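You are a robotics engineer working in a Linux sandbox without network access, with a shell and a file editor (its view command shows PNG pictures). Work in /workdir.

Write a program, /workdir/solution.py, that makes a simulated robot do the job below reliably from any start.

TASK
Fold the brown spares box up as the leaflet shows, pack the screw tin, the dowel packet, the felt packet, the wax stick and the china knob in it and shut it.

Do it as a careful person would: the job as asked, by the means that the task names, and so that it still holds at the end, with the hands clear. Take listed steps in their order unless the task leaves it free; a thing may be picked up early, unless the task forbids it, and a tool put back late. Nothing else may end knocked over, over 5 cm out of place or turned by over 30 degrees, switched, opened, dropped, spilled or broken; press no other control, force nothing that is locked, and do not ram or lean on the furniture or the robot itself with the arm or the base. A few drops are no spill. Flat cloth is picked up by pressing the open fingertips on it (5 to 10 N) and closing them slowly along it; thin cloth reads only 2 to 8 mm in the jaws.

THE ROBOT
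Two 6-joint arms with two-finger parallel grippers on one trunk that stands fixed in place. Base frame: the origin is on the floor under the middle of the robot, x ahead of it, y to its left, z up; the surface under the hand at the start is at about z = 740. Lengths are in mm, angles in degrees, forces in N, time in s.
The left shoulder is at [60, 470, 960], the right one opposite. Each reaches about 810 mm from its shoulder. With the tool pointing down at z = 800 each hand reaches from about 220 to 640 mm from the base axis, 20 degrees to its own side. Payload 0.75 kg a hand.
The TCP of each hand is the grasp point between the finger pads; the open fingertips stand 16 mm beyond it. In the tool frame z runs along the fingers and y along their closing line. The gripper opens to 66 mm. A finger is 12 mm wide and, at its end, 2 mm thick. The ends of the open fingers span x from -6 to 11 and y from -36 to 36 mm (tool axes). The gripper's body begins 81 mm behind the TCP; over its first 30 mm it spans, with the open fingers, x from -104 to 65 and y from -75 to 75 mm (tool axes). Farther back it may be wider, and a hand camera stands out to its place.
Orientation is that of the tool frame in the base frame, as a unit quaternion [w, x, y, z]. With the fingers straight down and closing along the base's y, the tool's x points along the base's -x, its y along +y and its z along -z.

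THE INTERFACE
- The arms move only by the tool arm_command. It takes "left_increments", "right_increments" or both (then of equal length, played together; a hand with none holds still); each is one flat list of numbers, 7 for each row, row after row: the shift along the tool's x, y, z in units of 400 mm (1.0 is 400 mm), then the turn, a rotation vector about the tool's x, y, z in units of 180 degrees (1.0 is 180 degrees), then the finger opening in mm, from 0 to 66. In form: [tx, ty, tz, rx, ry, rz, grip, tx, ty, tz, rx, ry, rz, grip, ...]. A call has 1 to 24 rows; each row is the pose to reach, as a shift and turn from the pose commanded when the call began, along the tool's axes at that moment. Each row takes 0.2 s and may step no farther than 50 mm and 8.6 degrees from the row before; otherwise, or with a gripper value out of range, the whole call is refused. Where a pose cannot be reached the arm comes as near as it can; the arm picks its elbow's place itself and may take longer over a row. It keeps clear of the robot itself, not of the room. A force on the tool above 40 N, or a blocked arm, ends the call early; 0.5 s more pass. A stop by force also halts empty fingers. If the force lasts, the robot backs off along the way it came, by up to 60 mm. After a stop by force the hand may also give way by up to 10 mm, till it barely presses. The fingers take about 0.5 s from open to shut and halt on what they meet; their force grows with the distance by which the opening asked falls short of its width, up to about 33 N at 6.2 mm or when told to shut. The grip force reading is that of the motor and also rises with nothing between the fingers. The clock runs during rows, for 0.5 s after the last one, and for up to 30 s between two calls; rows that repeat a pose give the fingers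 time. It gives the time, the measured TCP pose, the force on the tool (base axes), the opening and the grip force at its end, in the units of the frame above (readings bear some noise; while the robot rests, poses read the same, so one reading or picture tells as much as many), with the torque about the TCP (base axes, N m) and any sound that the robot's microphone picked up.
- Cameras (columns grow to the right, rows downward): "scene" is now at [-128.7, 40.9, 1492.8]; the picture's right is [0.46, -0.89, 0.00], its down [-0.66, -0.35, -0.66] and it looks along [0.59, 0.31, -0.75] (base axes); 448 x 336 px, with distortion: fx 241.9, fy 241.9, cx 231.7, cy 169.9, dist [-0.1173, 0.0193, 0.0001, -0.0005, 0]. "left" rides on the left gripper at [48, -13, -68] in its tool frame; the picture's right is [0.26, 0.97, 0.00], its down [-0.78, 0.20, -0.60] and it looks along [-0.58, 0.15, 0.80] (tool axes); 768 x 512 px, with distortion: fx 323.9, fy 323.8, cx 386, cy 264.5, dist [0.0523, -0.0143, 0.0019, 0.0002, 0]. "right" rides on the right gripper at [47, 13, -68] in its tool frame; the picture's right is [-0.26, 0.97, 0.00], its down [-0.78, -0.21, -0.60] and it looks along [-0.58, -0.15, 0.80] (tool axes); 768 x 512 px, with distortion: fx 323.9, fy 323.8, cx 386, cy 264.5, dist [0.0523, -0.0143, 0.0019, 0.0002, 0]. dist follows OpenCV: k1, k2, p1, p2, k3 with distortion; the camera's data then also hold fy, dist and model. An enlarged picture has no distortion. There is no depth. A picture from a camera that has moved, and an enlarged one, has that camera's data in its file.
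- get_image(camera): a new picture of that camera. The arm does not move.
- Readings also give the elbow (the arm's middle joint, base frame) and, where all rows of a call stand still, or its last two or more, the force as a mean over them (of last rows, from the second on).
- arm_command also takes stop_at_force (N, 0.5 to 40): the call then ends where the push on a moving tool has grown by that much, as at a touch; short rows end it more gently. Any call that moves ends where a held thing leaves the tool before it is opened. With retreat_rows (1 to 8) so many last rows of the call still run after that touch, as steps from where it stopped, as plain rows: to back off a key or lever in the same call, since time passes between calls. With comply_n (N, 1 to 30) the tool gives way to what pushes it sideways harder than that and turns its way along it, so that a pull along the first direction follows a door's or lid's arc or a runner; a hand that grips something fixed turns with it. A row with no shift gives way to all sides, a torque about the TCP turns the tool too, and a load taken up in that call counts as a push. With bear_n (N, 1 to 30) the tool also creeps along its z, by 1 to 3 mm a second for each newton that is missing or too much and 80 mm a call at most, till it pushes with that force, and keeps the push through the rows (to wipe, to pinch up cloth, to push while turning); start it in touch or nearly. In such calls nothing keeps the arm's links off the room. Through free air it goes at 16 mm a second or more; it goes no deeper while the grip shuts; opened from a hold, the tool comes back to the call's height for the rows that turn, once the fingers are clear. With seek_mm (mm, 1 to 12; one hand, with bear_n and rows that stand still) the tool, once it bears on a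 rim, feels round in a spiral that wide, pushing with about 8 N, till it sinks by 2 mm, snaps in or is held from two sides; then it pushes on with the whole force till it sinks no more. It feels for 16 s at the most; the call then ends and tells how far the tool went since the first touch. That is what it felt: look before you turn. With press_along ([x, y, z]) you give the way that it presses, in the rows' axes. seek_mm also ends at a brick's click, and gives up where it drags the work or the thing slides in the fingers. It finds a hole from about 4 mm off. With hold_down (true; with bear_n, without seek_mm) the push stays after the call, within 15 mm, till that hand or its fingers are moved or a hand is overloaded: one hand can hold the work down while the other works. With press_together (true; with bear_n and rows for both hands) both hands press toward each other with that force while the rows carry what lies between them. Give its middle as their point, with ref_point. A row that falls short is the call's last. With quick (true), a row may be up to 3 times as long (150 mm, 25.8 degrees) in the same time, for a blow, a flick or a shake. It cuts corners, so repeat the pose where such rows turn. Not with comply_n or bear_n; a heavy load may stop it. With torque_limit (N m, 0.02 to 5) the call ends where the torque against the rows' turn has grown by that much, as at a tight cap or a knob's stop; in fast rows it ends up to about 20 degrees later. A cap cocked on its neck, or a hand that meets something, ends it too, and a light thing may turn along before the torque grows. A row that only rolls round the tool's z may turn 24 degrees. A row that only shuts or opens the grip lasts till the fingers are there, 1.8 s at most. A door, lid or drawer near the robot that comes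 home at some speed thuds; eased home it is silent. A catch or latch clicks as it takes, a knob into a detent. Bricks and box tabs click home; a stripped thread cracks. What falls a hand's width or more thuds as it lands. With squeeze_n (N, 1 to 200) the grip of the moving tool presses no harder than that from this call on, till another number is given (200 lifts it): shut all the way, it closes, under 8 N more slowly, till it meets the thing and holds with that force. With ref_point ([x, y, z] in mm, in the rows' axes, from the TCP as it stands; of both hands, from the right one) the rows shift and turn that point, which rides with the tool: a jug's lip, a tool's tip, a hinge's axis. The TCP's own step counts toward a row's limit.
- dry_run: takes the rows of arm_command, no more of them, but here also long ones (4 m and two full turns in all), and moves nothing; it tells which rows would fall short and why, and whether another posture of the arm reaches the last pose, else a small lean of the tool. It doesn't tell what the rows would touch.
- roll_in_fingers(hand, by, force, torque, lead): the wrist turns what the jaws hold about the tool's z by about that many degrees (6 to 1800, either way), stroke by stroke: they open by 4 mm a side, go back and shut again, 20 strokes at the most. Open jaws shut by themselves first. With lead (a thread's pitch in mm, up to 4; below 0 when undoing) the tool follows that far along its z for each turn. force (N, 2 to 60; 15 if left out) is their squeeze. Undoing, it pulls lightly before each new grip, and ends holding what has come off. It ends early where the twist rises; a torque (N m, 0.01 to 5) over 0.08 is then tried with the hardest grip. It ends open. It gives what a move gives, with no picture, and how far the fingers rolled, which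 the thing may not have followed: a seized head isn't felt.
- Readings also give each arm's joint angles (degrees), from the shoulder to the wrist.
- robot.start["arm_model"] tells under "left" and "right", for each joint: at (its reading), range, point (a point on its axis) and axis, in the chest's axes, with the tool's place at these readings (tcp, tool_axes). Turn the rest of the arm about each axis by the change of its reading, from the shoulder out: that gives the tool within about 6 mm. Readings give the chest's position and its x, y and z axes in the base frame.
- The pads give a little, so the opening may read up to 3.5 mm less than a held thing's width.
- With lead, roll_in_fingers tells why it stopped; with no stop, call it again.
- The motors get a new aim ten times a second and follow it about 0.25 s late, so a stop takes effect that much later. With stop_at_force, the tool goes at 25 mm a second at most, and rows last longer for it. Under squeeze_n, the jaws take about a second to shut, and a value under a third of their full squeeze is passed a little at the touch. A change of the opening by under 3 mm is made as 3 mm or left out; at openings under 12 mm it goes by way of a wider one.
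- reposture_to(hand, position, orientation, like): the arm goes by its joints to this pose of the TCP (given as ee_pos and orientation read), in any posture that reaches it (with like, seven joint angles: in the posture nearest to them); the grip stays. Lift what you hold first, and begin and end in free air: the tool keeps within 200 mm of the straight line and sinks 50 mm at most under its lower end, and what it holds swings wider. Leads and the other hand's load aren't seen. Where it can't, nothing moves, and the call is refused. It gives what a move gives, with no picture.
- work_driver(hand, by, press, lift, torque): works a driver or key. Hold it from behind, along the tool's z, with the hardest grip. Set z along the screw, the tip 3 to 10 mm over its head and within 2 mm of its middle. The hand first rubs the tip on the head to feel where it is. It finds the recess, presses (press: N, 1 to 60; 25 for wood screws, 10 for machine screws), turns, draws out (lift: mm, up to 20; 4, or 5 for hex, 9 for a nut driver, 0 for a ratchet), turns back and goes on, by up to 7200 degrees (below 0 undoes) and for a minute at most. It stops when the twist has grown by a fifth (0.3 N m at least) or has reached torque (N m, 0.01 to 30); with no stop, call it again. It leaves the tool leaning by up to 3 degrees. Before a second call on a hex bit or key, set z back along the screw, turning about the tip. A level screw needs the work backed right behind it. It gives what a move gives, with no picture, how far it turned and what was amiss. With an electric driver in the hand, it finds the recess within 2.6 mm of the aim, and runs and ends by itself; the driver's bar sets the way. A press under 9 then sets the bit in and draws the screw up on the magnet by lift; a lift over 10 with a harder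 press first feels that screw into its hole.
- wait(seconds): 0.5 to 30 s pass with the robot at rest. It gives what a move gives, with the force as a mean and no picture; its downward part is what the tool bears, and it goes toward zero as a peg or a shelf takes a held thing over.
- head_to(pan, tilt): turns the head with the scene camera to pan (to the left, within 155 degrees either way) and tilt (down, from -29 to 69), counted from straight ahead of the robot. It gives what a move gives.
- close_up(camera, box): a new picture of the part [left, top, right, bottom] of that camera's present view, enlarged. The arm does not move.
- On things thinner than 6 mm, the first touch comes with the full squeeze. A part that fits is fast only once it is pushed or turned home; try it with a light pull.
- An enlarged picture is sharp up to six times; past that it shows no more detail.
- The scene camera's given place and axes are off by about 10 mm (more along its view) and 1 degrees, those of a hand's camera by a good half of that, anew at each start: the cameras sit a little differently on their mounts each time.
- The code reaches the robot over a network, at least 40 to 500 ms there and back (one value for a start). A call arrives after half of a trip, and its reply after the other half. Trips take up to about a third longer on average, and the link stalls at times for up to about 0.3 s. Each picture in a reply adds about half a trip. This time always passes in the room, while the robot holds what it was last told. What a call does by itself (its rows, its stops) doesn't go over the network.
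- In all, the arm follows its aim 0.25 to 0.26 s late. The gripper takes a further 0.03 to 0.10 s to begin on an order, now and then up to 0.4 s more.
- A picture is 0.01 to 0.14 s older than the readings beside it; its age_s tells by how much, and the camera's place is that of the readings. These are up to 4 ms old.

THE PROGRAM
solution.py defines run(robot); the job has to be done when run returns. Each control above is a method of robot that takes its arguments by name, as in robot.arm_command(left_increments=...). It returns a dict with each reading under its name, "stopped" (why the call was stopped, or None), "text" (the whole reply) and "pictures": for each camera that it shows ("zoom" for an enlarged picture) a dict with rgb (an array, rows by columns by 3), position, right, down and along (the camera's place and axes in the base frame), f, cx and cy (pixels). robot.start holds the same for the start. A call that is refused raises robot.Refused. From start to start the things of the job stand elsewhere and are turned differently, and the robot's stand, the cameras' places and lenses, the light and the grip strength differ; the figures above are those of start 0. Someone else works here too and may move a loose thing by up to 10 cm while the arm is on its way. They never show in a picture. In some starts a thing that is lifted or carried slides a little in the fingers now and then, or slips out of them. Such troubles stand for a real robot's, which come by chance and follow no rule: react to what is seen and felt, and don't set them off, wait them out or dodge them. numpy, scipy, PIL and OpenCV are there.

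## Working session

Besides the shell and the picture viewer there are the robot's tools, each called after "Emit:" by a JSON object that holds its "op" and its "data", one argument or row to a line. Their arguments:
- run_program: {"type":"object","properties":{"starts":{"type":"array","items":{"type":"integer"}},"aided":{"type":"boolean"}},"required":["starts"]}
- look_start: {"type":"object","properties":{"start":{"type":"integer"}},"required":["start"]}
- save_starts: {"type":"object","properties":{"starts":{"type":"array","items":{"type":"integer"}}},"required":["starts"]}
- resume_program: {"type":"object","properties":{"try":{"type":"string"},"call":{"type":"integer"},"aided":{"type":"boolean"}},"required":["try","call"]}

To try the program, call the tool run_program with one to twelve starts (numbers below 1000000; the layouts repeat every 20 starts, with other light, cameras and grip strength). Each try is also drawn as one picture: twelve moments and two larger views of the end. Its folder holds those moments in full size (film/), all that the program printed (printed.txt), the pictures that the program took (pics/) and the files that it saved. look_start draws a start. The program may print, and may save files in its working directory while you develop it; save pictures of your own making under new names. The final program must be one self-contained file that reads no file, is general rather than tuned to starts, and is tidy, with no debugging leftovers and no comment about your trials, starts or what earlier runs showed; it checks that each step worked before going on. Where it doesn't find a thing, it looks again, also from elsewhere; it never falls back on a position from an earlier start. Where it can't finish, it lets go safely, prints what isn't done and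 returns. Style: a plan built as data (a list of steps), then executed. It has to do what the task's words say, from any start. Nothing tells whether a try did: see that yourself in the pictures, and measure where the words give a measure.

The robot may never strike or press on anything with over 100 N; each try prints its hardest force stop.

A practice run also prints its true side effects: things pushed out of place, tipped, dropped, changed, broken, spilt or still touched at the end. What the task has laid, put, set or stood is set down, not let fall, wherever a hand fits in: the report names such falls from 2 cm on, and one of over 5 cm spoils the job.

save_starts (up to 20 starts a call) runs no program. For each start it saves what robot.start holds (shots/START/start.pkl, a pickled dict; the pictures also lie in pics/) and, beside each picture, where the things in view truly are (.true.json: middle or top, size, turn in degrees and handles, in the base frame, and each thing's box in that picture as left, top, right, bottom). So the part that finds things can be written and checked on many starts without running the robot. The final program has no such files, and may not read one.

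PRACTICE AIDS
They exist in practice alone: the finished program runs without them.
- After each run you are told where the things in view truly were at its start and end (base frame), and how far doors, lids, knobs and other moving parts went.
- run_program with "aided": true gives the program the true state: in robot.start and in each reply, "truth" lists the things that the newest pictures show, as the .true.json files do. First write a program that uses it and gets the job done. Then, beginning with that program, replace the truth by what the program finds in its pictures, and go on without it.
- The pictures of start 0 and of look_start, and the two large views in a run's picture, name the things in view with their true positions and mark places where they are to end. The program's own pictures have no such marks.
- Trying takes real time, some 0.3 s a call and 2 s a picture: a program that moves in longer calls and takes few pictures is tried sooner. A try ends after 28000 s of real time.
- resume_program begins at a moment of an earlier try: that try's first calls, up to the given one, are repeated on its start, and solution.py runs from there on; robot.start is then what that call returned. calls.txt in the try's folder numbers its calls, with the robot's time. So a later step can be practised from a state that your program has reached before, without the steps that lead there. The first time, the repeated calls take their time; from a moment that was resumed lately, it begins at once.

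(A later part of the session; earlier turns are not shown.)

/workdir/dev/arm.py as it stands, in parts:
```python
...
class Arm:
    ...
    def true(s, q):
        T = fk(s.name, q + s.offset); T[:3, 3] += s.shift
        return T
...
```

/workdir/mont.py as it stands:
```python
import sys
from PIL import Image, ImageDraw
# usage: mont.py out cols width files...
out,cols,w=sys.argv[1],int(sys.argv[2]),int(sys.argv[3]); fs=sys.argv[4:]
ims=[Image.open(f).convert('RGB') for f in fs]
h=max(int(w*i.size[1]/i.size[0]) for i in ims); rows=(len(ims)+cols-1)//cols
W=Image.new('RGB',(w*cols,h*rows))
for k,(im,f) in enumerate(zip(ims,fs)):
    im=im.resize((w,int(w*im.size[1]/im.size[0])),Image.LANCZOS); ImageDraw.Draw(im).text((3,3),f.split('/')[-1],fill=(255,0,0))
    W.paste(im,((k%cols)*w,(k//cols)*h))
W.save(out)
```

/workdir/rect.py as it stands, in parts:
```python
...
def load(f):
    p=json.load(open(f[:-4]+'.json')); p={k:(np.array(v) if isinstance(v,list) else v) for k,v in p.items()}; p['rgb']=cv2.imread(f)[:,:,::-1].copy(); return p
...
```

```bash
cd /workdir; ls; cat b.sh; cat dev/base.py dev/kin.py
```

```text
__pycache__
b.sh
dev
flat.pkl
flat2.pkl
geo.py
lib.py
mont.py
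pics
rect.py
rect2.py
runs
shots
solution.py
start0
t1.py
t2.py
t3.py
t4.py
t5.py
t6.py
t7.py
t8.py
tab.py
v
zm.sh
#!/bin/bash
cd /workdir; cat "${@/#/dev/}" > solution.py; python3 -m py_compile solution.py
import math
import numpy as np
import cv2
from scipy.spatial.transform import Rotation, Slerp
from scipy.optimize import least_squares

def unit(v):
    v = np.asarray(v, float)
    return v / np.linalg.norm(v)

def rot(axis, deg):
    return Rotation.from_rotvec(unit(axis) * math.radians(deg)).as_matrix()

X, Y, Z = np.eye(3)

def pose(R=np.eye(3), p=(0, 0, 0)):
    T = np.eye(4); T[:3, :3] = R; T[:3, 3] = p
    return T

def inv(T):
    return pose(T[:3, :3].T, -T[:3, :3].T @ T[:3, 3])

def apply(T, P):
    return np.asarray(P, float) @ T[:3, :3].T + T[:3, 3]

def rotvec(R):
    return np.degrees(Rotation.from_matrix(R).as_rotvec())

def from_rotvec(v):
    return Rotation.from_rotvec(np.radians(v)).as_matrix()

def frame(z, y):
    z = unit(z); y = unit(np.asarray(y, float) - z * (z @ y))
    return np.column_stack([np.cross(y, z), y, z])

def quat_matrix(q):
    return Rotation.from_quat([q[1], q[2], q[3], q[0]]).as_matrix()

def matrix_quat(R):
    q = Rotation.from_matrix(R).as_quat()
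    return [float(q[3]), float(q[0]), float(q[1]), float(q[2])]

def blend(A, B, s):
    return pose(A[:3, :3] @ from_rotvec(s * rotvec(A[:3, :3].T @ B[:3, :3])), A[:3, 3] + s * (B[:3, 3] - A[:3, 3]))

def gap(A, B):
    return np.linalg.norm(A[:3, 3] - B[:3, 3]), np.linalg.norm(rotvec(A[:3, :3].T @ B[:3, :3]))


SIDE = {'left': -1, 'right': 1}
Q_LOW = np.array([-175, -104, 2, -175, -105, -175.])
Q_HIGH = np.array([175, 70, 178, 175, 126, 175.])
TOOL_AXES = np.array([[0, 0, 1], [0, 1, 0], [-1, 0, 0.]])

def rx(a):
    c, s = math.cos(math.radians(a)), math.sin(math.radians(a))
    return np.array([[1, 0, 0], [0, c, -s], [0, s, c]])
def ry(a):
    c, s = math.cos(math.radians(a)), math.sin(math.radians(a))
    return np.array([[c, 0, s], [0, 1, 0], [-s, 0, c]])
def rz(a):
    c, s = math.cos(math.radians(a)), math.sin(math.radians(a))
    return np.array([[c, -s, 0], [s, c, 0], [0, 0, 1]])

def chain(name, q):
    m = SIDE[name]
    S = np.array([60, -470. * m, 960])
    R1 = rz(m * q[0]); R2 = R1 @ ry(q[1]); E = S + R2 @ [59.55, 0, 300]
    R3 = R2 @ ry(q[2] - 90); W = E + R3[:, 0] * 300
    R4 = R3 @ rx(m * q[3]); R5 = R4 @ ry(q[4]); R6 = R5 @ rx(m * q[5])
    T = pose(R6 @ TOOL_AXES, W + R6[:, 0] * 199.7)
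    axes = np.array([m * Z, R1[:, 1], R1[:, 1], m * R3[:, 0], R4[:, 1], m * R5[:, 0]])
    return T, np.array([S, S, E, W, W, W]), axes

def fk(name, q):
    return chain(name, q)[0]

def ik(name, T, near=None):
    m = SIDE[name]
    R6 = T[:3, :3] @ TOOL_AXES.T
    d = T[:3, 3] - 199.7 * R6[:, 0] - [60, -470. * m, 960]
    a, b, L = math.hypot(59.55, 300), 300., np.linalg.norm(d)
    if L > a + b - 0.01 or L < 80:
        return None
    phi = math.degrees(math.atan2(d[1], d[0]))
    up = math.degrees(math.atan2(d[2], math.hypot(d[0], d[1])))
    A = math.degrees(math.acos((a * a + L * L - b * b) / (2 * a * L)))
    B = math.degrees(math.acos((b * b + L * L - a * a) / (2 * b * L)))
    q2 = 90 - up - A - math.degrees(math.atan2(59.55, 300))
    q3 = B - up + 90 - q2
    M = (rz(phi) @ ry(q2 + q3 - 90)).T @ R6
    out = []
    for s in (1, -1):
        q5 = s * math.degrees(math.acos(np.clip(M[0, 0], -1, 1)))
        q4 = math.degrees(math.atan2(s * M[1, 0], -s * M[2, 0]))
        q6 = math.degrees(math.atan2(s * M[0, 1], s * M[0, 2]))
        out.append(np.array([m * phi, q2, q3, m * q4, q5, m * q6]))
    return out[0] if near is None else min(out, key=lambda q: np.abs(q - near)[3:].sum())
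```

```bash
cd /workdir; cat dev/vis.py dev/box.py
```

```text
from scipy.ndimage import map_coordinates, gaussian_filter1d

def nudge(x):
    return pose(from_rotvec(x[:3]), x[3:6])

class Picture:
    def __init__(s, p):
        s.rgb = p['rgb']; s.f, s.fy, s.cx, s.cy = p['f'], p.get('fy', p['f']), p['cx'], p['cy']
        s.dist = np.array(p.get('dist', np.zeros(5)), float)
        s.given = pose(frame(p['along'], p['down']), p['position'])
        s.h, s.w = s.rgb.shape[:2]
        s.log = np.log(cv2.GaussianBlur(s.rgb.astype(np.float32), (0, 0), 0.8) + 12)
    def project(s, P):
        z = np.maximum(P[..., 2], 1.0); x, y = P[..., 0] / z, P[..., 1] / z
        k1, k2, p1, p2 = s.dist[:4]; r = np.minimum(x * x + y * y, 2.6); k = 1 + k1 * r + k2 * r * r
        return np.stack([s.f * (x * k + 2 * p1 * x * y + p2 * (r + 2 * x * x)) + s.cx,
                         s.fy * (y * k + p1 * (r + 2 * y * y) + 2 * p2 * x * y) + s.cy], -1)
    def inside(s, uv, margin=3):
        return (uv[..., 0] > margin) & (uv[..., 0] < s.w - 1 - margin) & (uv[..., 1] > margin) & (uv[..., 1] < s.h - 1 - margin)
    def sample(s, image, uv):
        uv = uv.astype(np.float32).reshape(len(uv), -1, 2)
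        return cv2.remap(image, uv[..., 0] - PIXEL, uv[..., 1] - PIXEL, cv2.INTER_LINEAR, borderMode=cv2.BORDER_REPLICATE)

PIXEL = 0.0
MOUNT = {'left': pose(frame([-.577, .153, .802], [-.778, .205, -.597]), [47.4, -12.5, -68.4]),
         'right': pose(frame([-.577, -.153, .802], [-.778, -.205, -.597]), [47.4, 12.5, -68.4])}
FINGER = dict(xp=8.4, xm=-1.7, t=1.63, bp=0.2, bm=0.356, ao=0.44, ai=0.098, h=0.04)

def finger_corners(width, sign, back, F=FINGER):
    h = width / 2 + F['h']
    return np.array([[x, sign * y, 16 - d] for d in (0, back) for x, y in (
        (F['xp'] + F['bp'] * d, h + F['t'] + F['ao'] * d), (F['xp'] + F['bp'] * d, h + F['ai'] * d),
        (F['xm'] - F['bm'] * d, h + F['ai'] * d), (F['xm'] - F['bm'] * d, h + F['t'] + F['ao'] * d))])

def finger_outline(width, mount):
    """(sign, corner a, corner b, fraction) of points on the fingers' silhouettes."""
    out = []
    for sign in (-1, 1):
        P = apply(inv(mount), finger_corners(width, sign, 40)); xy = P[:, :2] / P[:, 2:]
        hull = cv2.convexHull(xy.astype(np.float32), returnPoints=False)[:, 0]
        for a, b in zip(hull, np.roll(hull, -1)):
            if min(a, b) < 4:
                n = int(np.linalg.norm(xy[a] - xy[b]) * 324 / (3 if max(a, b) < 4 else 8))
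                out += [(sign, a, b, f) for f in np.linspace(0, 1, n + 2)[1:-1]]
    return np.array(out)

def finger_points(width, outline, F=FINGER):
    C = np.array([finger_corners(width, -1, 40, F), finger_corners(width, 1, 40, F)])
    k = (outline[:, 0] > 0).astype(int); A, B = C[k, outline[:, 1].astype(int)], C[k, outline[:, 2].astype(int)]
    return A + (B - A) * outline[:, 3:], (B - A) / np.linalg.norm(B - A, axis=1)[:, None]

def finger_edges(pic, width, mount, reach, F=FINGER):
    outline = finger_outline(width, mount); P, D = finger_points(width, outline, F); I = inv(mount)
    uv = pic.project(apply(I, P)); t = pic.project(apply(I, P + 0.2 * D)) - uv
    n = np.stack([t[:, 1], -t[:, 0]], 1) / np.linalg.norm(t, axis=1)[:, None]
    steps = np.arange(-reach - 2, reach + 2.1, 0.5)
    line = np.exp(pic.sample(pic.log, uv[:, None] + n[:, None] * steps[:, None])).mean(2)
    slope = gaussian_filter1d(line, 2, axis=1, order=1) * 2
    inner = np.roll(line, 6, axis=1)
    slope = np.where(inner < 105, slope, 0)[:, 4:-4]; k = slope.argmax(1)
    ok = (slope.max(1) > 8) & pic.inside(uv, 8) & (k > 0) & (k < slope.shape[1] - 1)
    i = np.flatnonzero(ok); a, b, c = slope[i, k[i] - 1], slope[i, k[i]], slope[i, k[i] + 1]
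    offset = steps[4:-4][k[i]] + 0.25 * (a - c) / np.minimum(a - 2 * b + c, -1e-6)
    return outline[i], uv[i] + n[i] * offset[:, None], n[i]

def fit_mount(name, shots, F=FINGER):
    x = np.zeros(6); sigma = np.array([.4] * 3 + [4, 4, 10])
    for reach in (40, 25, 12, 6, 3):
        found = [finger_edges(pic, w, MOUNT[name] @ nudge(x), reach, F) for pic, w in shots]
        points = [finger_points(w, f[0], F)[0] for f, (_, w) in zip(found, shots)]
        def residual(x):
            I = inv(MOUNT[name] @ nudge(x))
            return np.concatenate([((pic.project(apply(I, P)) - uv) * n).sum(1) for (pic, _), P, (_, uv, n) in zip(shots, points, found)] + [x / sigma * 0.5])
        fit = least_squares(residual, x, loss='cauchy', f_scale=reach / 5); x = fit.x
    return MOUNT[name] @ nudge(x), x, fit.fun[:-6]

CARD = 2.8
TABLE = 740.0
def mirrored(half):
    return half + [(-u, v) for u, v in reversed(half)]
def flip(poly, su, sv):
    return [(su * u, sv * v) for u, v in poly]
EAR = [(99.3, 78.2), (149.9, 78.2), (149.9, 118), (140.5, 138.4), (99.3, 138.4)]
WING = [(92.3, 143), (97.5, 143), (110.5, 150.5), (122, 163), (131.5, 178), (139.3, 194.5), (139.3, 265.2), (94, 283), (92.3, 283)]
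SIDE_WALL = [(96.4, -78.2), (151.7, -78.2), (151.7, 78.2), (96.4, 78.2)]
# name: parent, a point of the hinge, the way the panel points from it when flat, outline in the flat blank
PANELS = {
    'base': (None, None, None, mirrored([(96.4, -81.6), (96.4, 81.6)])),
    'left side': ('base', (-96.4, 0), (-1, 0), flip(SIDE_WALL, -1, 1)),
    'right side': ('base', (96.4, 0), (1, 0), SIDE_WALL),
    'left front ear': ('left side', (0, -78.2), (0, -1), flip(EAR, -1, -1)),
    'right front ear': ('right side', (0, -78.2), (0, -1), flip(EAR, 1, -1)),
    'left back ear': ('left side', (0, 78.2), (0, 1), flip(EAR, -1, 1)),
    'right back ear': ('right side', (0, 78.2), (0, 1), EAR),
    'front wall': ('base', (0, -81.6), (0, -1), mirrored([(96.4, -81.6), (96.4, -136.6)])),
    'wall top': ('front wall', (0, -136.6), (0, -1), mirrored([(93.8, -136.6), (93.8, -143.4)])),
    'inner wall': ('wall top', (0, -143.4), (0, -1), mirrored([(93.8, -143.4), (91, -196.8), (71.2, -196.8), (69.7, -199.8), (36.6, -199.8), (35, -196.8)])),
    'back wall': ('base', (0, 81.6), (0, 1), mirrored([(96.4, 81.6), (96.4, 136.4)])),
    'lid': ('back wall', (0, 136.4), (0, 1), mirrored([(92.3, 136.4), (92.3, 290)])),
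    'left lid wing': ('lid', (-92.3, 0), (-1, 0), flip(WING, -1, 1)),
    'right lid wing': ('lid', (92.3, 0), (1, 0), WING),
    'lid flap': ('lid', (0, 290), (0, 1), mirrored([(87.6, 290), (75.8, 337)])),
}
NAMES = list(PANELS)

def panel_poses(angles):
    """Where each panel's flat coordinates go in the box's frame."""
    T = {'base': np.eye(4)}
    for name in NAMES[1:]:
        parent, at, way, _ = PANELS[name]
        a = angles.get(name, 0.0)
        R = ry(-way[0] * a) if way[0] else rx(way[1] * a); p = np.array([*at, 0.0])
        T[name] = T[parent] @ pose(R, p - R @ p)
    return T

def outline_samples(step=4.0):
    """Points on the cut edges: panel, edge number, place, direction and outward normal."""
    rows = []; edge = 0
    polys = {n: np.array(PANELS[n][3], np.float32) for n in NAMES}
    for k, name in enumerate(NAMES):
        poly = polys[name]
        for a, b in zip(poly, np.roll(poly, -1, 0)):
            length = np.linalg.norm(b - a); d = (b - a) / length; n = np.array([d[1], -d[0]])
            if cv2.pointPolygonTest(poly, tuple(map(float, (a + b) / 2 + 0.3 * n)), False) > 0: n = -n
            count = int(round(length / step)); edge += 1
            for f in (np.arange(count) + 0.5) / max(count, 1):
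                p = a + (b - a) * f
                near = [o for o in NAMES if o != name and cv2.pointPolygonTest(polys[o], tuple(map(float, p + 0.5 * n)), False) > 0]
                if not near: rows.append((k, edge, *p, *d, *n))
    return np.array(rows)
OUTLINE = outline_samples()

def in_polygon(poly, P):
    a = np.asarray(poly, float); b = np.roll(a, -1, 0); x, y = P[:, :1], P[:, 1:2]
    cross = ((a[:, 1] > y) != (b[:, 1] > y)) & (x < a[:, 0] + (y - a[:, 1]) * (b[:, 0] - a[:, 0]) / (b[:, 1] - a[:, 1] + 1e-9))
    return cross.sum(1) % 2 == 1

def depth_along(T, rays):
    """For rays from the camera: the multiple of each ray at which it first meets a panel, and that panel."""
    best = np.full(len(rays), np.inf); which = np.full(len(rays), -1)
    for k, name in enumerate(NAMES):
        I = inv(T[name]); o = I[:3, 3]; d = rays @ I[:3, :3].T
        s = -o[2] / (d[:, 2] + 1e-9)
        hit = (s > 0) & (s < best) & in_polygon(PANELS[name][3], o[:2] + s[:, None] * d[:, :2])
        best[hit] = s[hit]; which[hit] = k
    return best, which

def finger_mask(pic, mount, width):
    mask = np.zeros((pic.h, pic.w), np.uint8); I = inv(mount)
    for sign in (-1, 1):
        for C in (finger_corners(width, sign, 55), np.array([[x, sign * (width / 2 + y), z] for x, z in ((22, -36), (30, -48), (-24, -40), (-28, -60), (26, -58)) for y in (4, 27)])):
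            P = apply(I, np.concatenate([C + (C[j] - C) * f for j in range(len(C)) for f in (0, .25, .5)]))
            P = P[P[:, 2] > 8]
            cv2.fillConvexPoly(mask, cv2.convexHull(np.clip(pic.project(P), -2000, 2000).astype(np.int32)), 1)
    dark = cv2.morphologyEx((pic.rgb.max(2) < 75).astype(np.uint8), cv2.MORPH_OPEN, np.ones((5, 5), np.uint8))
    return cv2.dilate(mask | dark, np.ones((9, 9), np.uint8))
```

```bash
cd /workdir; cat dev/arm.py dev/aid.py dev/fold.py dev/e1.py
```

```text
def weight_torques(name, q):
    T, P, A = chain(name, q)
    masses = [((P[1] + P[2]) / 2, 0.8, 1), ((P[2] + P[3]) / 2, 0.7, 2), (0.6 * P[3] + 0.4 * T[:3, 3], 0.8, 5)]
    return np.array([sum(-9.81e-3 * m * ((p - P[j])[1] * A[j][0] - (p - P[j])[0] * A[j][1]) for p, m, link in masses if link >= j) for j in range(6)])

def lead(name, q, way, push=None):
    """How far the joints must be told beyond q to get there, against their sag and play, and to push with a force."""
    g = weight_torques(name, q)
    drag = np.array([.2, .6, .5, .1, .15, .03]); torque = drag * way
    if push is not None:
        T, P, A = chain(name, q); torque = torque + np.cross(A, T[:3, 3] - P) @ push / 1000
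    side = np.clip(torque / drag, -1, 1)
    return (np.array([0, -.15, 0, 0, 0, 0]) - np.array([0, .17, .145, .5, .55, 0]) * g
            + side * (np.array([.19, .42, .41, .17, .22, .18]) + np.array([0, .09, 0, 0, 0, 0]) * np.abs(g))
            + (torque - drag * side) / np.array([3.5, 6.5, 6.5, .9, 1.8, .5]))
LOG = []

class Arm:
    def __init__(s, robot, name):
        s.robot, s.name = robot, name
        s.offset, s.shift, s.mount = np.zeros(6), np.zeros(3), MOUNT[name]
        s.way = np.zeros(6); s.trim = np.zeros(6)
        s.take(robot.start)
        s.sent = s.q.copy(); s.aim_q = s.q.copy(); s.grip = s.width
    def take(s, r):
        s.r = r
        if s.name + '_ee_pos' not in r: return
        q = np.delete(r[s.name + '_joint angles'], 2); T, P, A = chain(s.name, q)
        J = np.cross(A, T[:3, 3] - P).T * math.pi / 180
        s.q = q + J.T @ np.linalg.solve(J @ J.T + 16 * np.eye(3), np.array(r[s.name + '_ee_pos']) - T[:3, 3])
        s.width = r[s.name + '_grip_width']; s.force = np.array(r[s.name + '_ft_force'])
    def true(s, q):
        T = fk(s.name, q + s.offset); T[:3, 3] += s.shift
        return T
    @property
    def now(s): return s.true(s.q)
    @property
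    def aim(s): return s.true(s.aim_q)
    def joints(s, T, near=None):
        q = ik(s.name, pose(T[:3, :3], T[:3, 3] - s.shift), None if near is None else near + s.offset)
        return None if q is None else q - s.offset
    def repost(s, T, q=None):
        q = s.joints(T) if q is None else q
        way = np.sign(q - s.q); sent = q + lead(s.name, q, way); C = fk(s.name, sent)
        r = s.robot.reposture_to(hand=s.name, position=[float(a) for a in C[:3, 3]], orientation=matrix_quat(C[:3, :3]), like=[float(a) for a in np.insert(sent, 2, 0)])
        s.sent, s.aim_q, s.way, s.trim = sent, q, way, np.zeros(6); s.take(r)
        return r
    def send(s, rows, **kw):
        for i in range(0, len(rows), 24):
            part = rows[i:i + 24]; I = inv(fk(s.name, s.sent)); flat = []
            for sent, g in part:
                D = I @ fk(s.name, sent)
                flat += [*(D[:3, 3] / 400), *(rotvec(D[:3, :3]) / 180), min(66, max(0, g))]
            r = s.robot.arm_command(**{s.name + '_increments': [float(a) for a in flat]}, **kw)
            s.take(r); s.sent, s.grip = part[-1]
            if r['stopped']:
                print('STOPPED', r['stopped']); s.sent = s.q.copy(); s.aim_q = s.q.copy(); break
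        LOG.append((s.sent.copy(), s.q.copy(), s.way.copy(), s.aim_q.copy(), s.force.copy(), r[s.name + '_ft_torque']))
        return r
    def path(s, points, mm=25, deg=6.5, hold=1, push=None, **kw):
        rows = []; A, g0, q, anchor = s.aim, s.grip, s.aim_q, s.aim_q.copy()
        for w in points:
            B, g = w if isinstance(w, tuple) else (w, g0)
            d, a = gap(A, B); n = max(1, math.ceil(d / mm - 1e-6), math.ceil(a / deg - 1e-6))
            for i in range(1, n + 1):
                q = s.joints(blend(A, B, i / n), q)
                moved = np.abs(q - anchor) > 0.08
                s.way = np.where(moved, np.sign(q - anchor), s.way); anchor = np.where(moved, q, anchor)
                rows.append((q + lead(s.name, q, s.way, push) + s.trim, g0 + (g - g0) * i / n))
            A, g0 = B, g
        s.aim_q = q
        return s.send(rows + [rows[-1]] * hold, **kw)
    def go(s, T, grip=None, **kw):
        return s.path([(T, s.grip if grip is None else grip)], **kw)
    def error(s):
        return s.now[:3, 3] - s.aim[:3, 3], rotvec(s.now[:3, :3] @ s.aim[:3, :3].T)

CAL = {13: ([-0.75, -0.27, 0.51, 3.12, 0.61, -0.29], [4, 3.9, .6], [0.04, 0.23, -0.46, -2.49, 2.13, -7.02], (463.3, 361.9, .37)),
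       1: ([0.96, 0.21, -0.28, -2.96, -1.34, -1.2], [-6.45, -1.75, 0], [0.33, 0.77, 0.11, 1.81, -3.14, -12.98], (451.2, 395.7, 5.94)),
       2: ([1.1, 0.14, -0.09, -4.1, 1.21, 1.44], [3.93, -4.22, .86], [0.03, 0.1, -0.65, 5.04, -3.16, -12.79], (431.8, 387.2, -4.68))}
def setup(robot, start):
    np.set_printoptions(precision=1, suppress=True, linewidth=200)
    L = Arm(robot, 'left'); o, sh, m, b = CAL[start]
    L.offset, L.shift, L.mount = np.array(o), np.array(sh), MOUNT['left'] @ nudge(np.array(m))
    return L, pose(rz(b[2]), (b[0], b[1], 741.4))
DOWN = frame(-Z, Y)

def truth(r):
    return {t['name'].replace('brown spares box ', ''): t for t in r.get('truth', [])}
def show(L, tag, B=None, r=None):
    T = truth(r or L.r); b = T.get('brown spares box', {})
    ang = {''.join(w[0] for w in n.split()) + ('d' if n == 'lid' else ''): t['now'] for n, t in T.items() if 'now' in t and abs(t['now']) > .4}
    print(tag, 'err', L.error()[0], 'w', L.width, 'gf', L.r[L.name + '_finger_force'], 'F', L.force, 'box', b.get('centre'), b.get('yaw'), b.get('tilt'), ang, [l for l in L.r['text'].split('\n') if not l.startswith(('left_','right_','time_s','chest','head pan','left joints allow','right joints allow'))] or '')
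def peek(robot, box=None):
    r = robot.get_image(camera='scene') if box is None else robot.close_up(camera='scene', box=box)
    return r
def zoom_at(robot, P, size=110):
    p = Picture(robot.start['pictures']['scene']); u, v = p.project(apply(inv(p.given), P))
    return robot.close_up(camera='scene', box=[int(u - size / 2), int(v - size * .375), int(u + size / 2), int(v + size * .375)])
def at(R, point, target):
    return pose(R, np.asarray(target, float) - R @ np.asarray(point, float))

def cs(a): return math.cos(math.radians(a)), math.sin(math.radians(a))
ANG = {n: 0.0 for n in NAMES}
def true_state(r):
    T = truth(r)
    for n, t in T.items():
        if n in ANG and 'now' in t: ANG[n] = t['now']
    PP = panel_poses(ANG); A = []; W = []
    if 'brown spares box' in T: A.append((0, 0, 0)); W.append(T['brown spares box']['centre'])
    for n, t in T.items():
        if n in ANG and 'pivot' in t:
            par, a, way, poly = PANELS[n]; poly = np.array(poly); c = (poly.min(0) + poly.max(0)) / 2
            if par == 'base' or n in ('wall top', 'inner wall', 'lid', 'lid flap'):
                A.append(apply(PP[n], (a[0], 0, 0) if way[0] else (0, a[1], 0))); W.append(t['pivot'])
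    A, W = np.array(A, float)[:, :2], np.array(W, float)[:, :2]
    a, w = A - A.mean(0), W - W.mean(0)
    yaw = math.degrees(math.atan2((a[:, 0] * w[:, 1] - a[:, 1] * w[:, 0]).sum(), (a * w).sum())) if len(A) > 1 else T['brown spares box']['yaw']
    R = rz(yaw); p = W.mean(0) - R[:2, :2] @ A.mean(0)
    return pose(R, (*p, 741.5)), dict(ANG)
SHORT = {n: ''.join(w[0] for w in n.split()) + ('d' if n == 'lid' else '') for n in NAMES}
def show(L, tag, r=None):
    r = r or L.r; B, A = true_state(r); b = truth(r).get('brown spares box', {})
    extra = [l for l in L.r['text'].split('\n') if not l.startswith(('left_', 'right_', 'time_s', 'chest', 'head pan', 'left joints allow', 'right joints allow', 'stops so'))]
    print(tag, 'e', L.error()[0].round().astype(int), 'w%.0f g%.0f' % (L.width, L.r[L.name + '_finger_force']), 'F', L.force.round().astype(int),
          'B %.0f %.0f %.0f' % (B[0, 3], B[1, 3], math.degrees(math.atan2(B[1, 0], B[0, 0]))), 't%s' % b['tilt'] if b.get('tilt') else '',
          ' '.join('%s=%.0f' % (SHORT[n], a) for n, a in A.items() if abs(a) > 1.5 and SHOWN.get(n) != round(a)), extra or '')
    SHOWN.update({n: round(a) for n, a in A.items()})
SHOWN = {}
WATCH = {}
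def watch(robot, eye, target):
    C = pose(frame(np.array(target, float) - eye, -Z), eye); T = C @ inv(MOUNT['right'])
    robot.reposture_to(hand='right', position=[float(a) for a in T[:3, 3]], orientation=matrix_quat(T[:3, :3]))
    WATCH['pic'] = Picture(robot.get_image(camera='right')['pictures']['right']); WATCH['robot'] = robot
def look(P, mm=200):
    p = WATCH['pic']; Q = apply(inv(p.given), P); u, v = p.project(Q); s = mm * 324 / Q[2] / 2
    return WATCH['robot'].close_up(camera='right', box=[int(max(0, u - s)), int(max(0, v - s * .667)), int(min(767, u + s)), int(min(511, v + s * .667))])
def tip(L): return apply(L.now, (3.3, 0, 10))

class Crease:
    """The upright plane across a level hinge: s runs outward from the hinge, z up."""
    def __init__(c, B, point, out, length, turn):
        c.B, c.h, c.o, c.length, c.turn = B, np.array([*point, 0.0]), np.array([*out, 0.0]), length, turn
    def on(c, b, r=None, side=1.5):
        cb, sb = cs(b)
        return (c.length if r is None else r) * np.array([cb, sb]) + side * np.array([sb, -cb])
    def tool(c, lean, w, tip, finger, back=0.0):
        """Pose with the inner (-1) or outer (1) fingertip at tip, leaning inward by lean."""
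        ca, sa = cs(lean); R = frame(-Z * ca + c.o * sa, c.o * c.turn)
        return c.B @ at(R, (3.3, finger * c.turn * w / 2, 16 - back), c.h + c.o * tip[0] + Z * tip[1])

def lift(L, c, b0, d, by=52):
    p = np.array([-d, 1.5]); v = c.on(b0) - p; rel = math.degrees(math.atan2(v[1], v[0])) + 2.2
    def P(b, up=0, w=None, g=None):
        v = c.on(b) - p; a = math.degrees(math.atan2(v[1], v[0])) - rel; ca, sa = cs(a)
        if w is None: w = v @ [ca, sa] - .098 * max(v @ [-sa, ca], 0)
        return c.tool(a, w, p + [0, up], -1), (w if g is None else g)
    w0 = min(66, P(b0)[1] + 6)
    L.path([P(b0, up=12, w=w0)])
    L.path([P(b0, w=w0)], mm=3)
    L.path([P(b0, g=0)], hold=4, squeeze_n=6, push=-Z * 12)
    L.path([P(b0 + b, g=0) for b in (2, 4)], hold=0, push=-Z * 24, squeeze_n=6)
    L.path([P(b0 + b, g=0) for b in range(7, 26, 3)], hold=0, push=-Z * 24, squeeze_n=9)
    L.path([P(b0 + b, g=0) for b in np.linspace(28, by, 9)], hold=0, push=-Z * 14, squeeze_n=6); show(L, 'lifted')
    w = L.width
    L.path([P(b0 + by - 25 * f, w=w + (66 - w) * min(1, 2 * f), up=8 * f) for f in np.linspace(.1, 1, 8)], hold=0, squeeze_n=200)
    L.path([(c.tool(0, 66, p + [0, 65], -1), 66)]); show(L, 'up')

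def overbend(L, c, b0, depth=20, top=176, wait=0):
    a0 = max(b0 - 84, -12); r = c.length - depth
    def clasp(b, a, slack=0, up=0):
        w = max(3, depth * math.tan(math.radians(90 + a - b)) + 3 / cs(90 + a - b)[0])
        return c.tool(a, w + 2 * slack, c.on(b) + np.array(cs(a)) * (slack - .098 * depth) + [0, up], 1, depth), w + 2 * slack
    L.path([clasp(b0, a0, 8, 30)]); L.path([clasp(b0, a0, 8)], mm=8); look(tip(L),150)
    L.path([clasp(b0, a0, 0)], hold=0); show(L, 'clasp'); look(tip(L),150)
    L.path([clasp(b, a0) for b in np.linspace(b0, 62 + a0, 3)], hold=0); show(L, 'clasp'); look(tip(L),150)
    L.path([(clasp(84 + a0, a0)[0], 0)], hold=2, squeeze_n=25); show(L, 'clasp'); look(tip(L),150)
    L.path([(clasp(84 + a, a)[0], 0) for a in np.linspace(a0, 48, 12)], push=-Z * 3); show(L, 'leant'); look(tip(L),150)
    L.path([(c.tool(48 - 48 * f, 3 + 40 * f, c.on(135 + 12 * f, r), 1), 3 + 40 * f) for f in np.linspace(.1, 1, 10)], squeeze_n=200, push=-Z * 8); show(L, 'upright'); look(tip(L),150)
    for b in (160, top):
        L.path([(c.tool(0, 43, c.on(b, r), 1), 43)], mm=4, push=-Z * 12); show(L, f'press{b}')
    if wait: L.r = L.robot.wait(seconds=wait)
    L.path([(c.tool(max(0, (150 - b) * .3), 60, c.on(b, r + (top - b) * .15), 1), 60) for b in np.linspace(top, 80, 12)], hold=0); show(L, 'back')
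    L.path([(c.tool(0, 60, (25, 75), 1), 60)]); show(L, 'up')
def run(robot):
    L,B=setup(robot,1)
    watch(robot,np.array([385,70,840.]),(360,390,770)); robot.get_image(camera='scene')
    def C():
        B,A=true_state(L.r); return Crease(B,(-96.4,0),(-1,0),55.3,1),A['left side']
    L.r=robot.wait(seconds=.5)
    c,b=C(); L.repost(c.tool(0,66,(-8,70),-1))
    overbend(L,*C())
```

View /workdir/v/leaf.png

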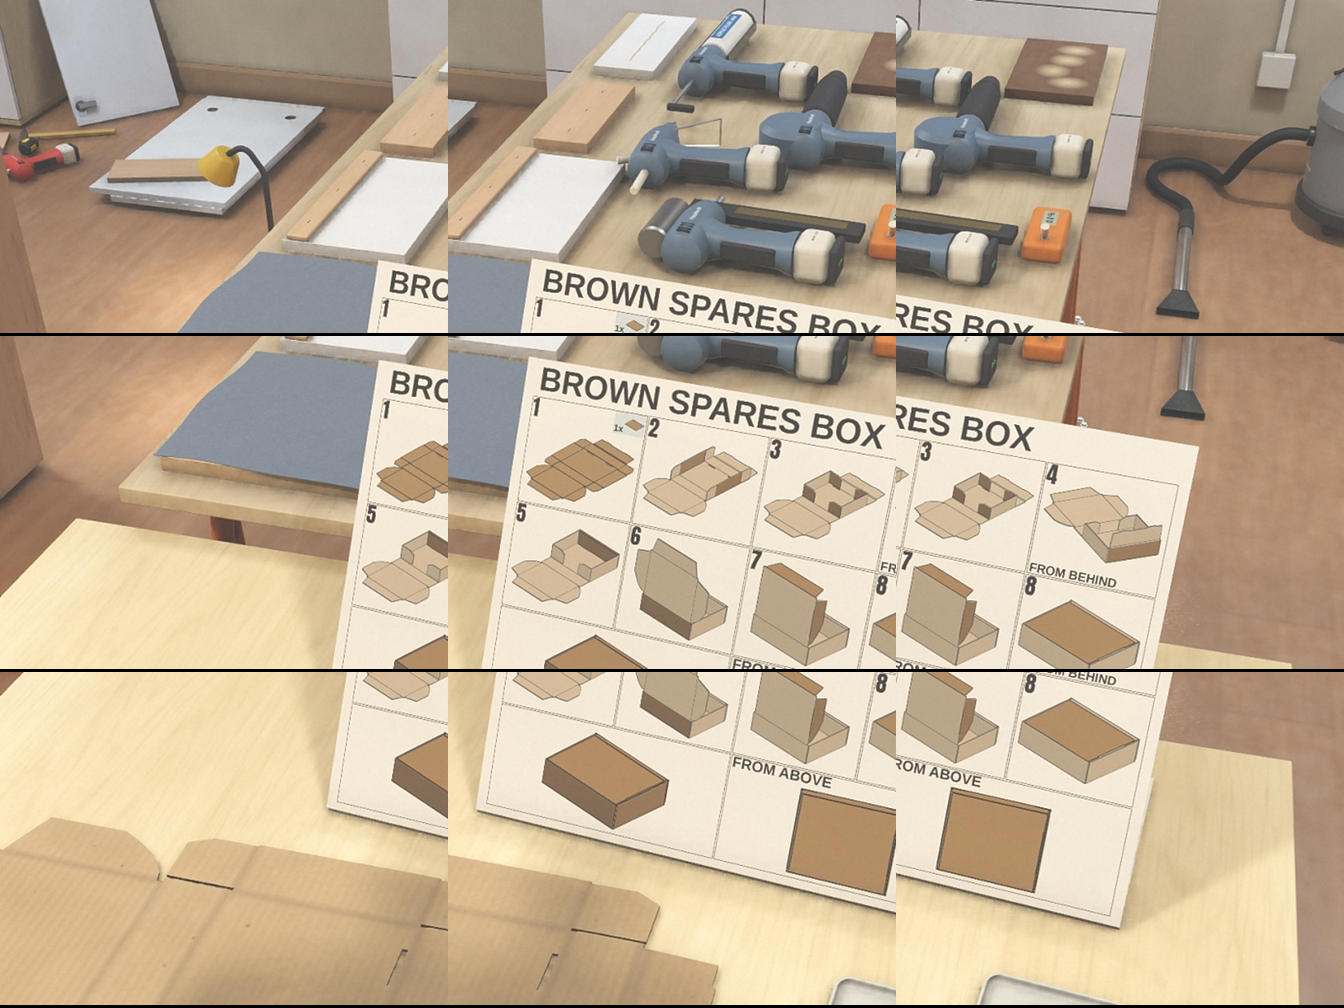

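```bash
cd /workdir; python3 -c "
import cv2
a=cv2.imread('start0/pics/000_scene.png'); a=cv2.resize(a,None,fx=2.4,fy=2.4,interpolation=cv2.INTER_CUBIC); cv2.imwrite('v/s.png',a)"; cat lib.py; cat zm.sh; python3 - <<'E'
import json
t=json.load(open('shots/1/pics/000_scene.true.json'))
for x in (t if isinstance(t,list) else t.get('things',t)): print({k:v for k,v in x.items() if k!='box'})
E
```

```text
import pickle,glob,json,os,sys
def use(*fs):
    g=sys._getframe(1).f_globals
    for f in fs: exec(compile(open('/workdir/dev/'+f).read(),f,'exec'),g)
    g['np'].set_printoptions(precision=2,suppress=True,linewidth=200)
#!/bin/bash
# montage of the zooms of the newest (or given) run
cd /workdir; d=${3:-$(ls -d runs/* | sort | tail -1)}; python3 mont.py v/m.png ${1:-3} ${2:-420} $(ls $d/pics/*zoom.png) && echo $d $(ls $d/pics/*zoom.png | wc -l)
{'name': 'brown spares box', 'centre': [451.0, 396.0, 741.0], 'size': [193.0, 163.0, 3.0], 'yaw': 6.0, 'tilt': 0, 'foot_top_z': [740.0, 743.0]}
{'name': 'screw tin', 'centre': [453.0, 96.0, 753.0], 'size': [49.0, 49.0, 19.0], 'yaw': -96.0, 'tilt': 0, 'foot_top_z': [744.0, 763.0]}
{'name': 'brown spares box inside', 'top': [451.0, 397.0, 743.0], 'size': [166.0, 126.0], 'yaw': 6.0}
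{'name': 'dowel packet', 'centre': [359.0, 80.0, 753.0], 'size': [60.0, 34.0, 18.0], 'yaw': -90.0, 'tilt': 0, 'foot_top_z': [744.0, 762.0]}
{'name': 'felt packet', 'centre': [442.0, 12.0, 752.0], 'size': [40.0, 40.0, 17.0], 'yaw': -104.0, 'tilt': 0, 'foot_top_z': [744.0, 761.0]}
{'name': 'wax stick', 'centre': [347.0, -35.0, 752.0], 'size': [62.0, 22.0, 17.0], 'yaw': -101.0, 'tilt': 0, 'foot_top_z': [744.0, 761.0]}
{'name': 'china knob', 'centre': [437.0, -66.0, 756.0], 'size': [33.0, 33.0, 24.0], 'yaw': -96.0, 'tilt': 0, 'foot_top_z': [744.0, 768.0]}
{'name': 'flat grey tray', 'centre': [399.0, 18.0, 745.0], 'size': [250.0, 200.0, 10.0], 'yaw': -96.0, 'tilt': 0, 'foot_top_z': [740.0, 750.0]}
{'name': 'brown spares box inner wall', 'centre': [469.0, 226.0, 741.0], 'handles': [[471.0, 207.0, 741.0]], 'moves': 'turns', 'axis': [-0.99, -0.1, 0.0], 'pivot': [466.0, 253.0, 741.0], 'now': -0.0, 'shut_open': [90.0, 0.0]}
{'name': 'brown spares box left front ear', 'centre': [339.0, 276.0, 741.0], 'handles': [[352.0, 254.0, 741.0]], 'moves': 'turns', 'axis': [-0.99, -0.1, 0.0], 'pivot': [335.0, 305.0, 741.0], 'now': -0.0, 'shut_open': [90.0, 0.0]}
{'name': 'brown spares box wall top', 'centre': [466.0, 256.0, 741.0], 'moves': 'turns', 'axis': [-0.99, -0.1, 0.0], 'pivot': [466.0, 260.0, 741.0], 'now': -0.0, 'shut_open': [90.0, 0.0]}
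{'name': 'brown spares box left side', 'centre': [328.0, 383.0, 741.0], 'moves': 'turns', 'axis': [-0.1, 0.99, 0.0], 'pivot': [355.0, 386.0, 741.0], 'now': 0.0, 'shut_open': [90.0, 0.0]}
{'name': 'brown spares box front wall', 'centre': [463.0, 287.0, 741.0], 'moves': 'turns', 'axis': [-0.99, -0.1, 0.0], 'pivot': [460.0, 314.0, 741.0], 'now': -0.0, 'shut_open': [90.0, 0.0]}
{'name': 'brown spares box left back ear', 'centre': [317.0, 490.0, 741.0], 'handles': [[325.0, 513.0, 741.0]], 'moves': 'turns', 'axis': [0.99, 0.1, 0.0], 'pivot': [319.0, 460.0, 741.0], 'now': 0.0, 'shut_open': [90.0, 0.0]}
```

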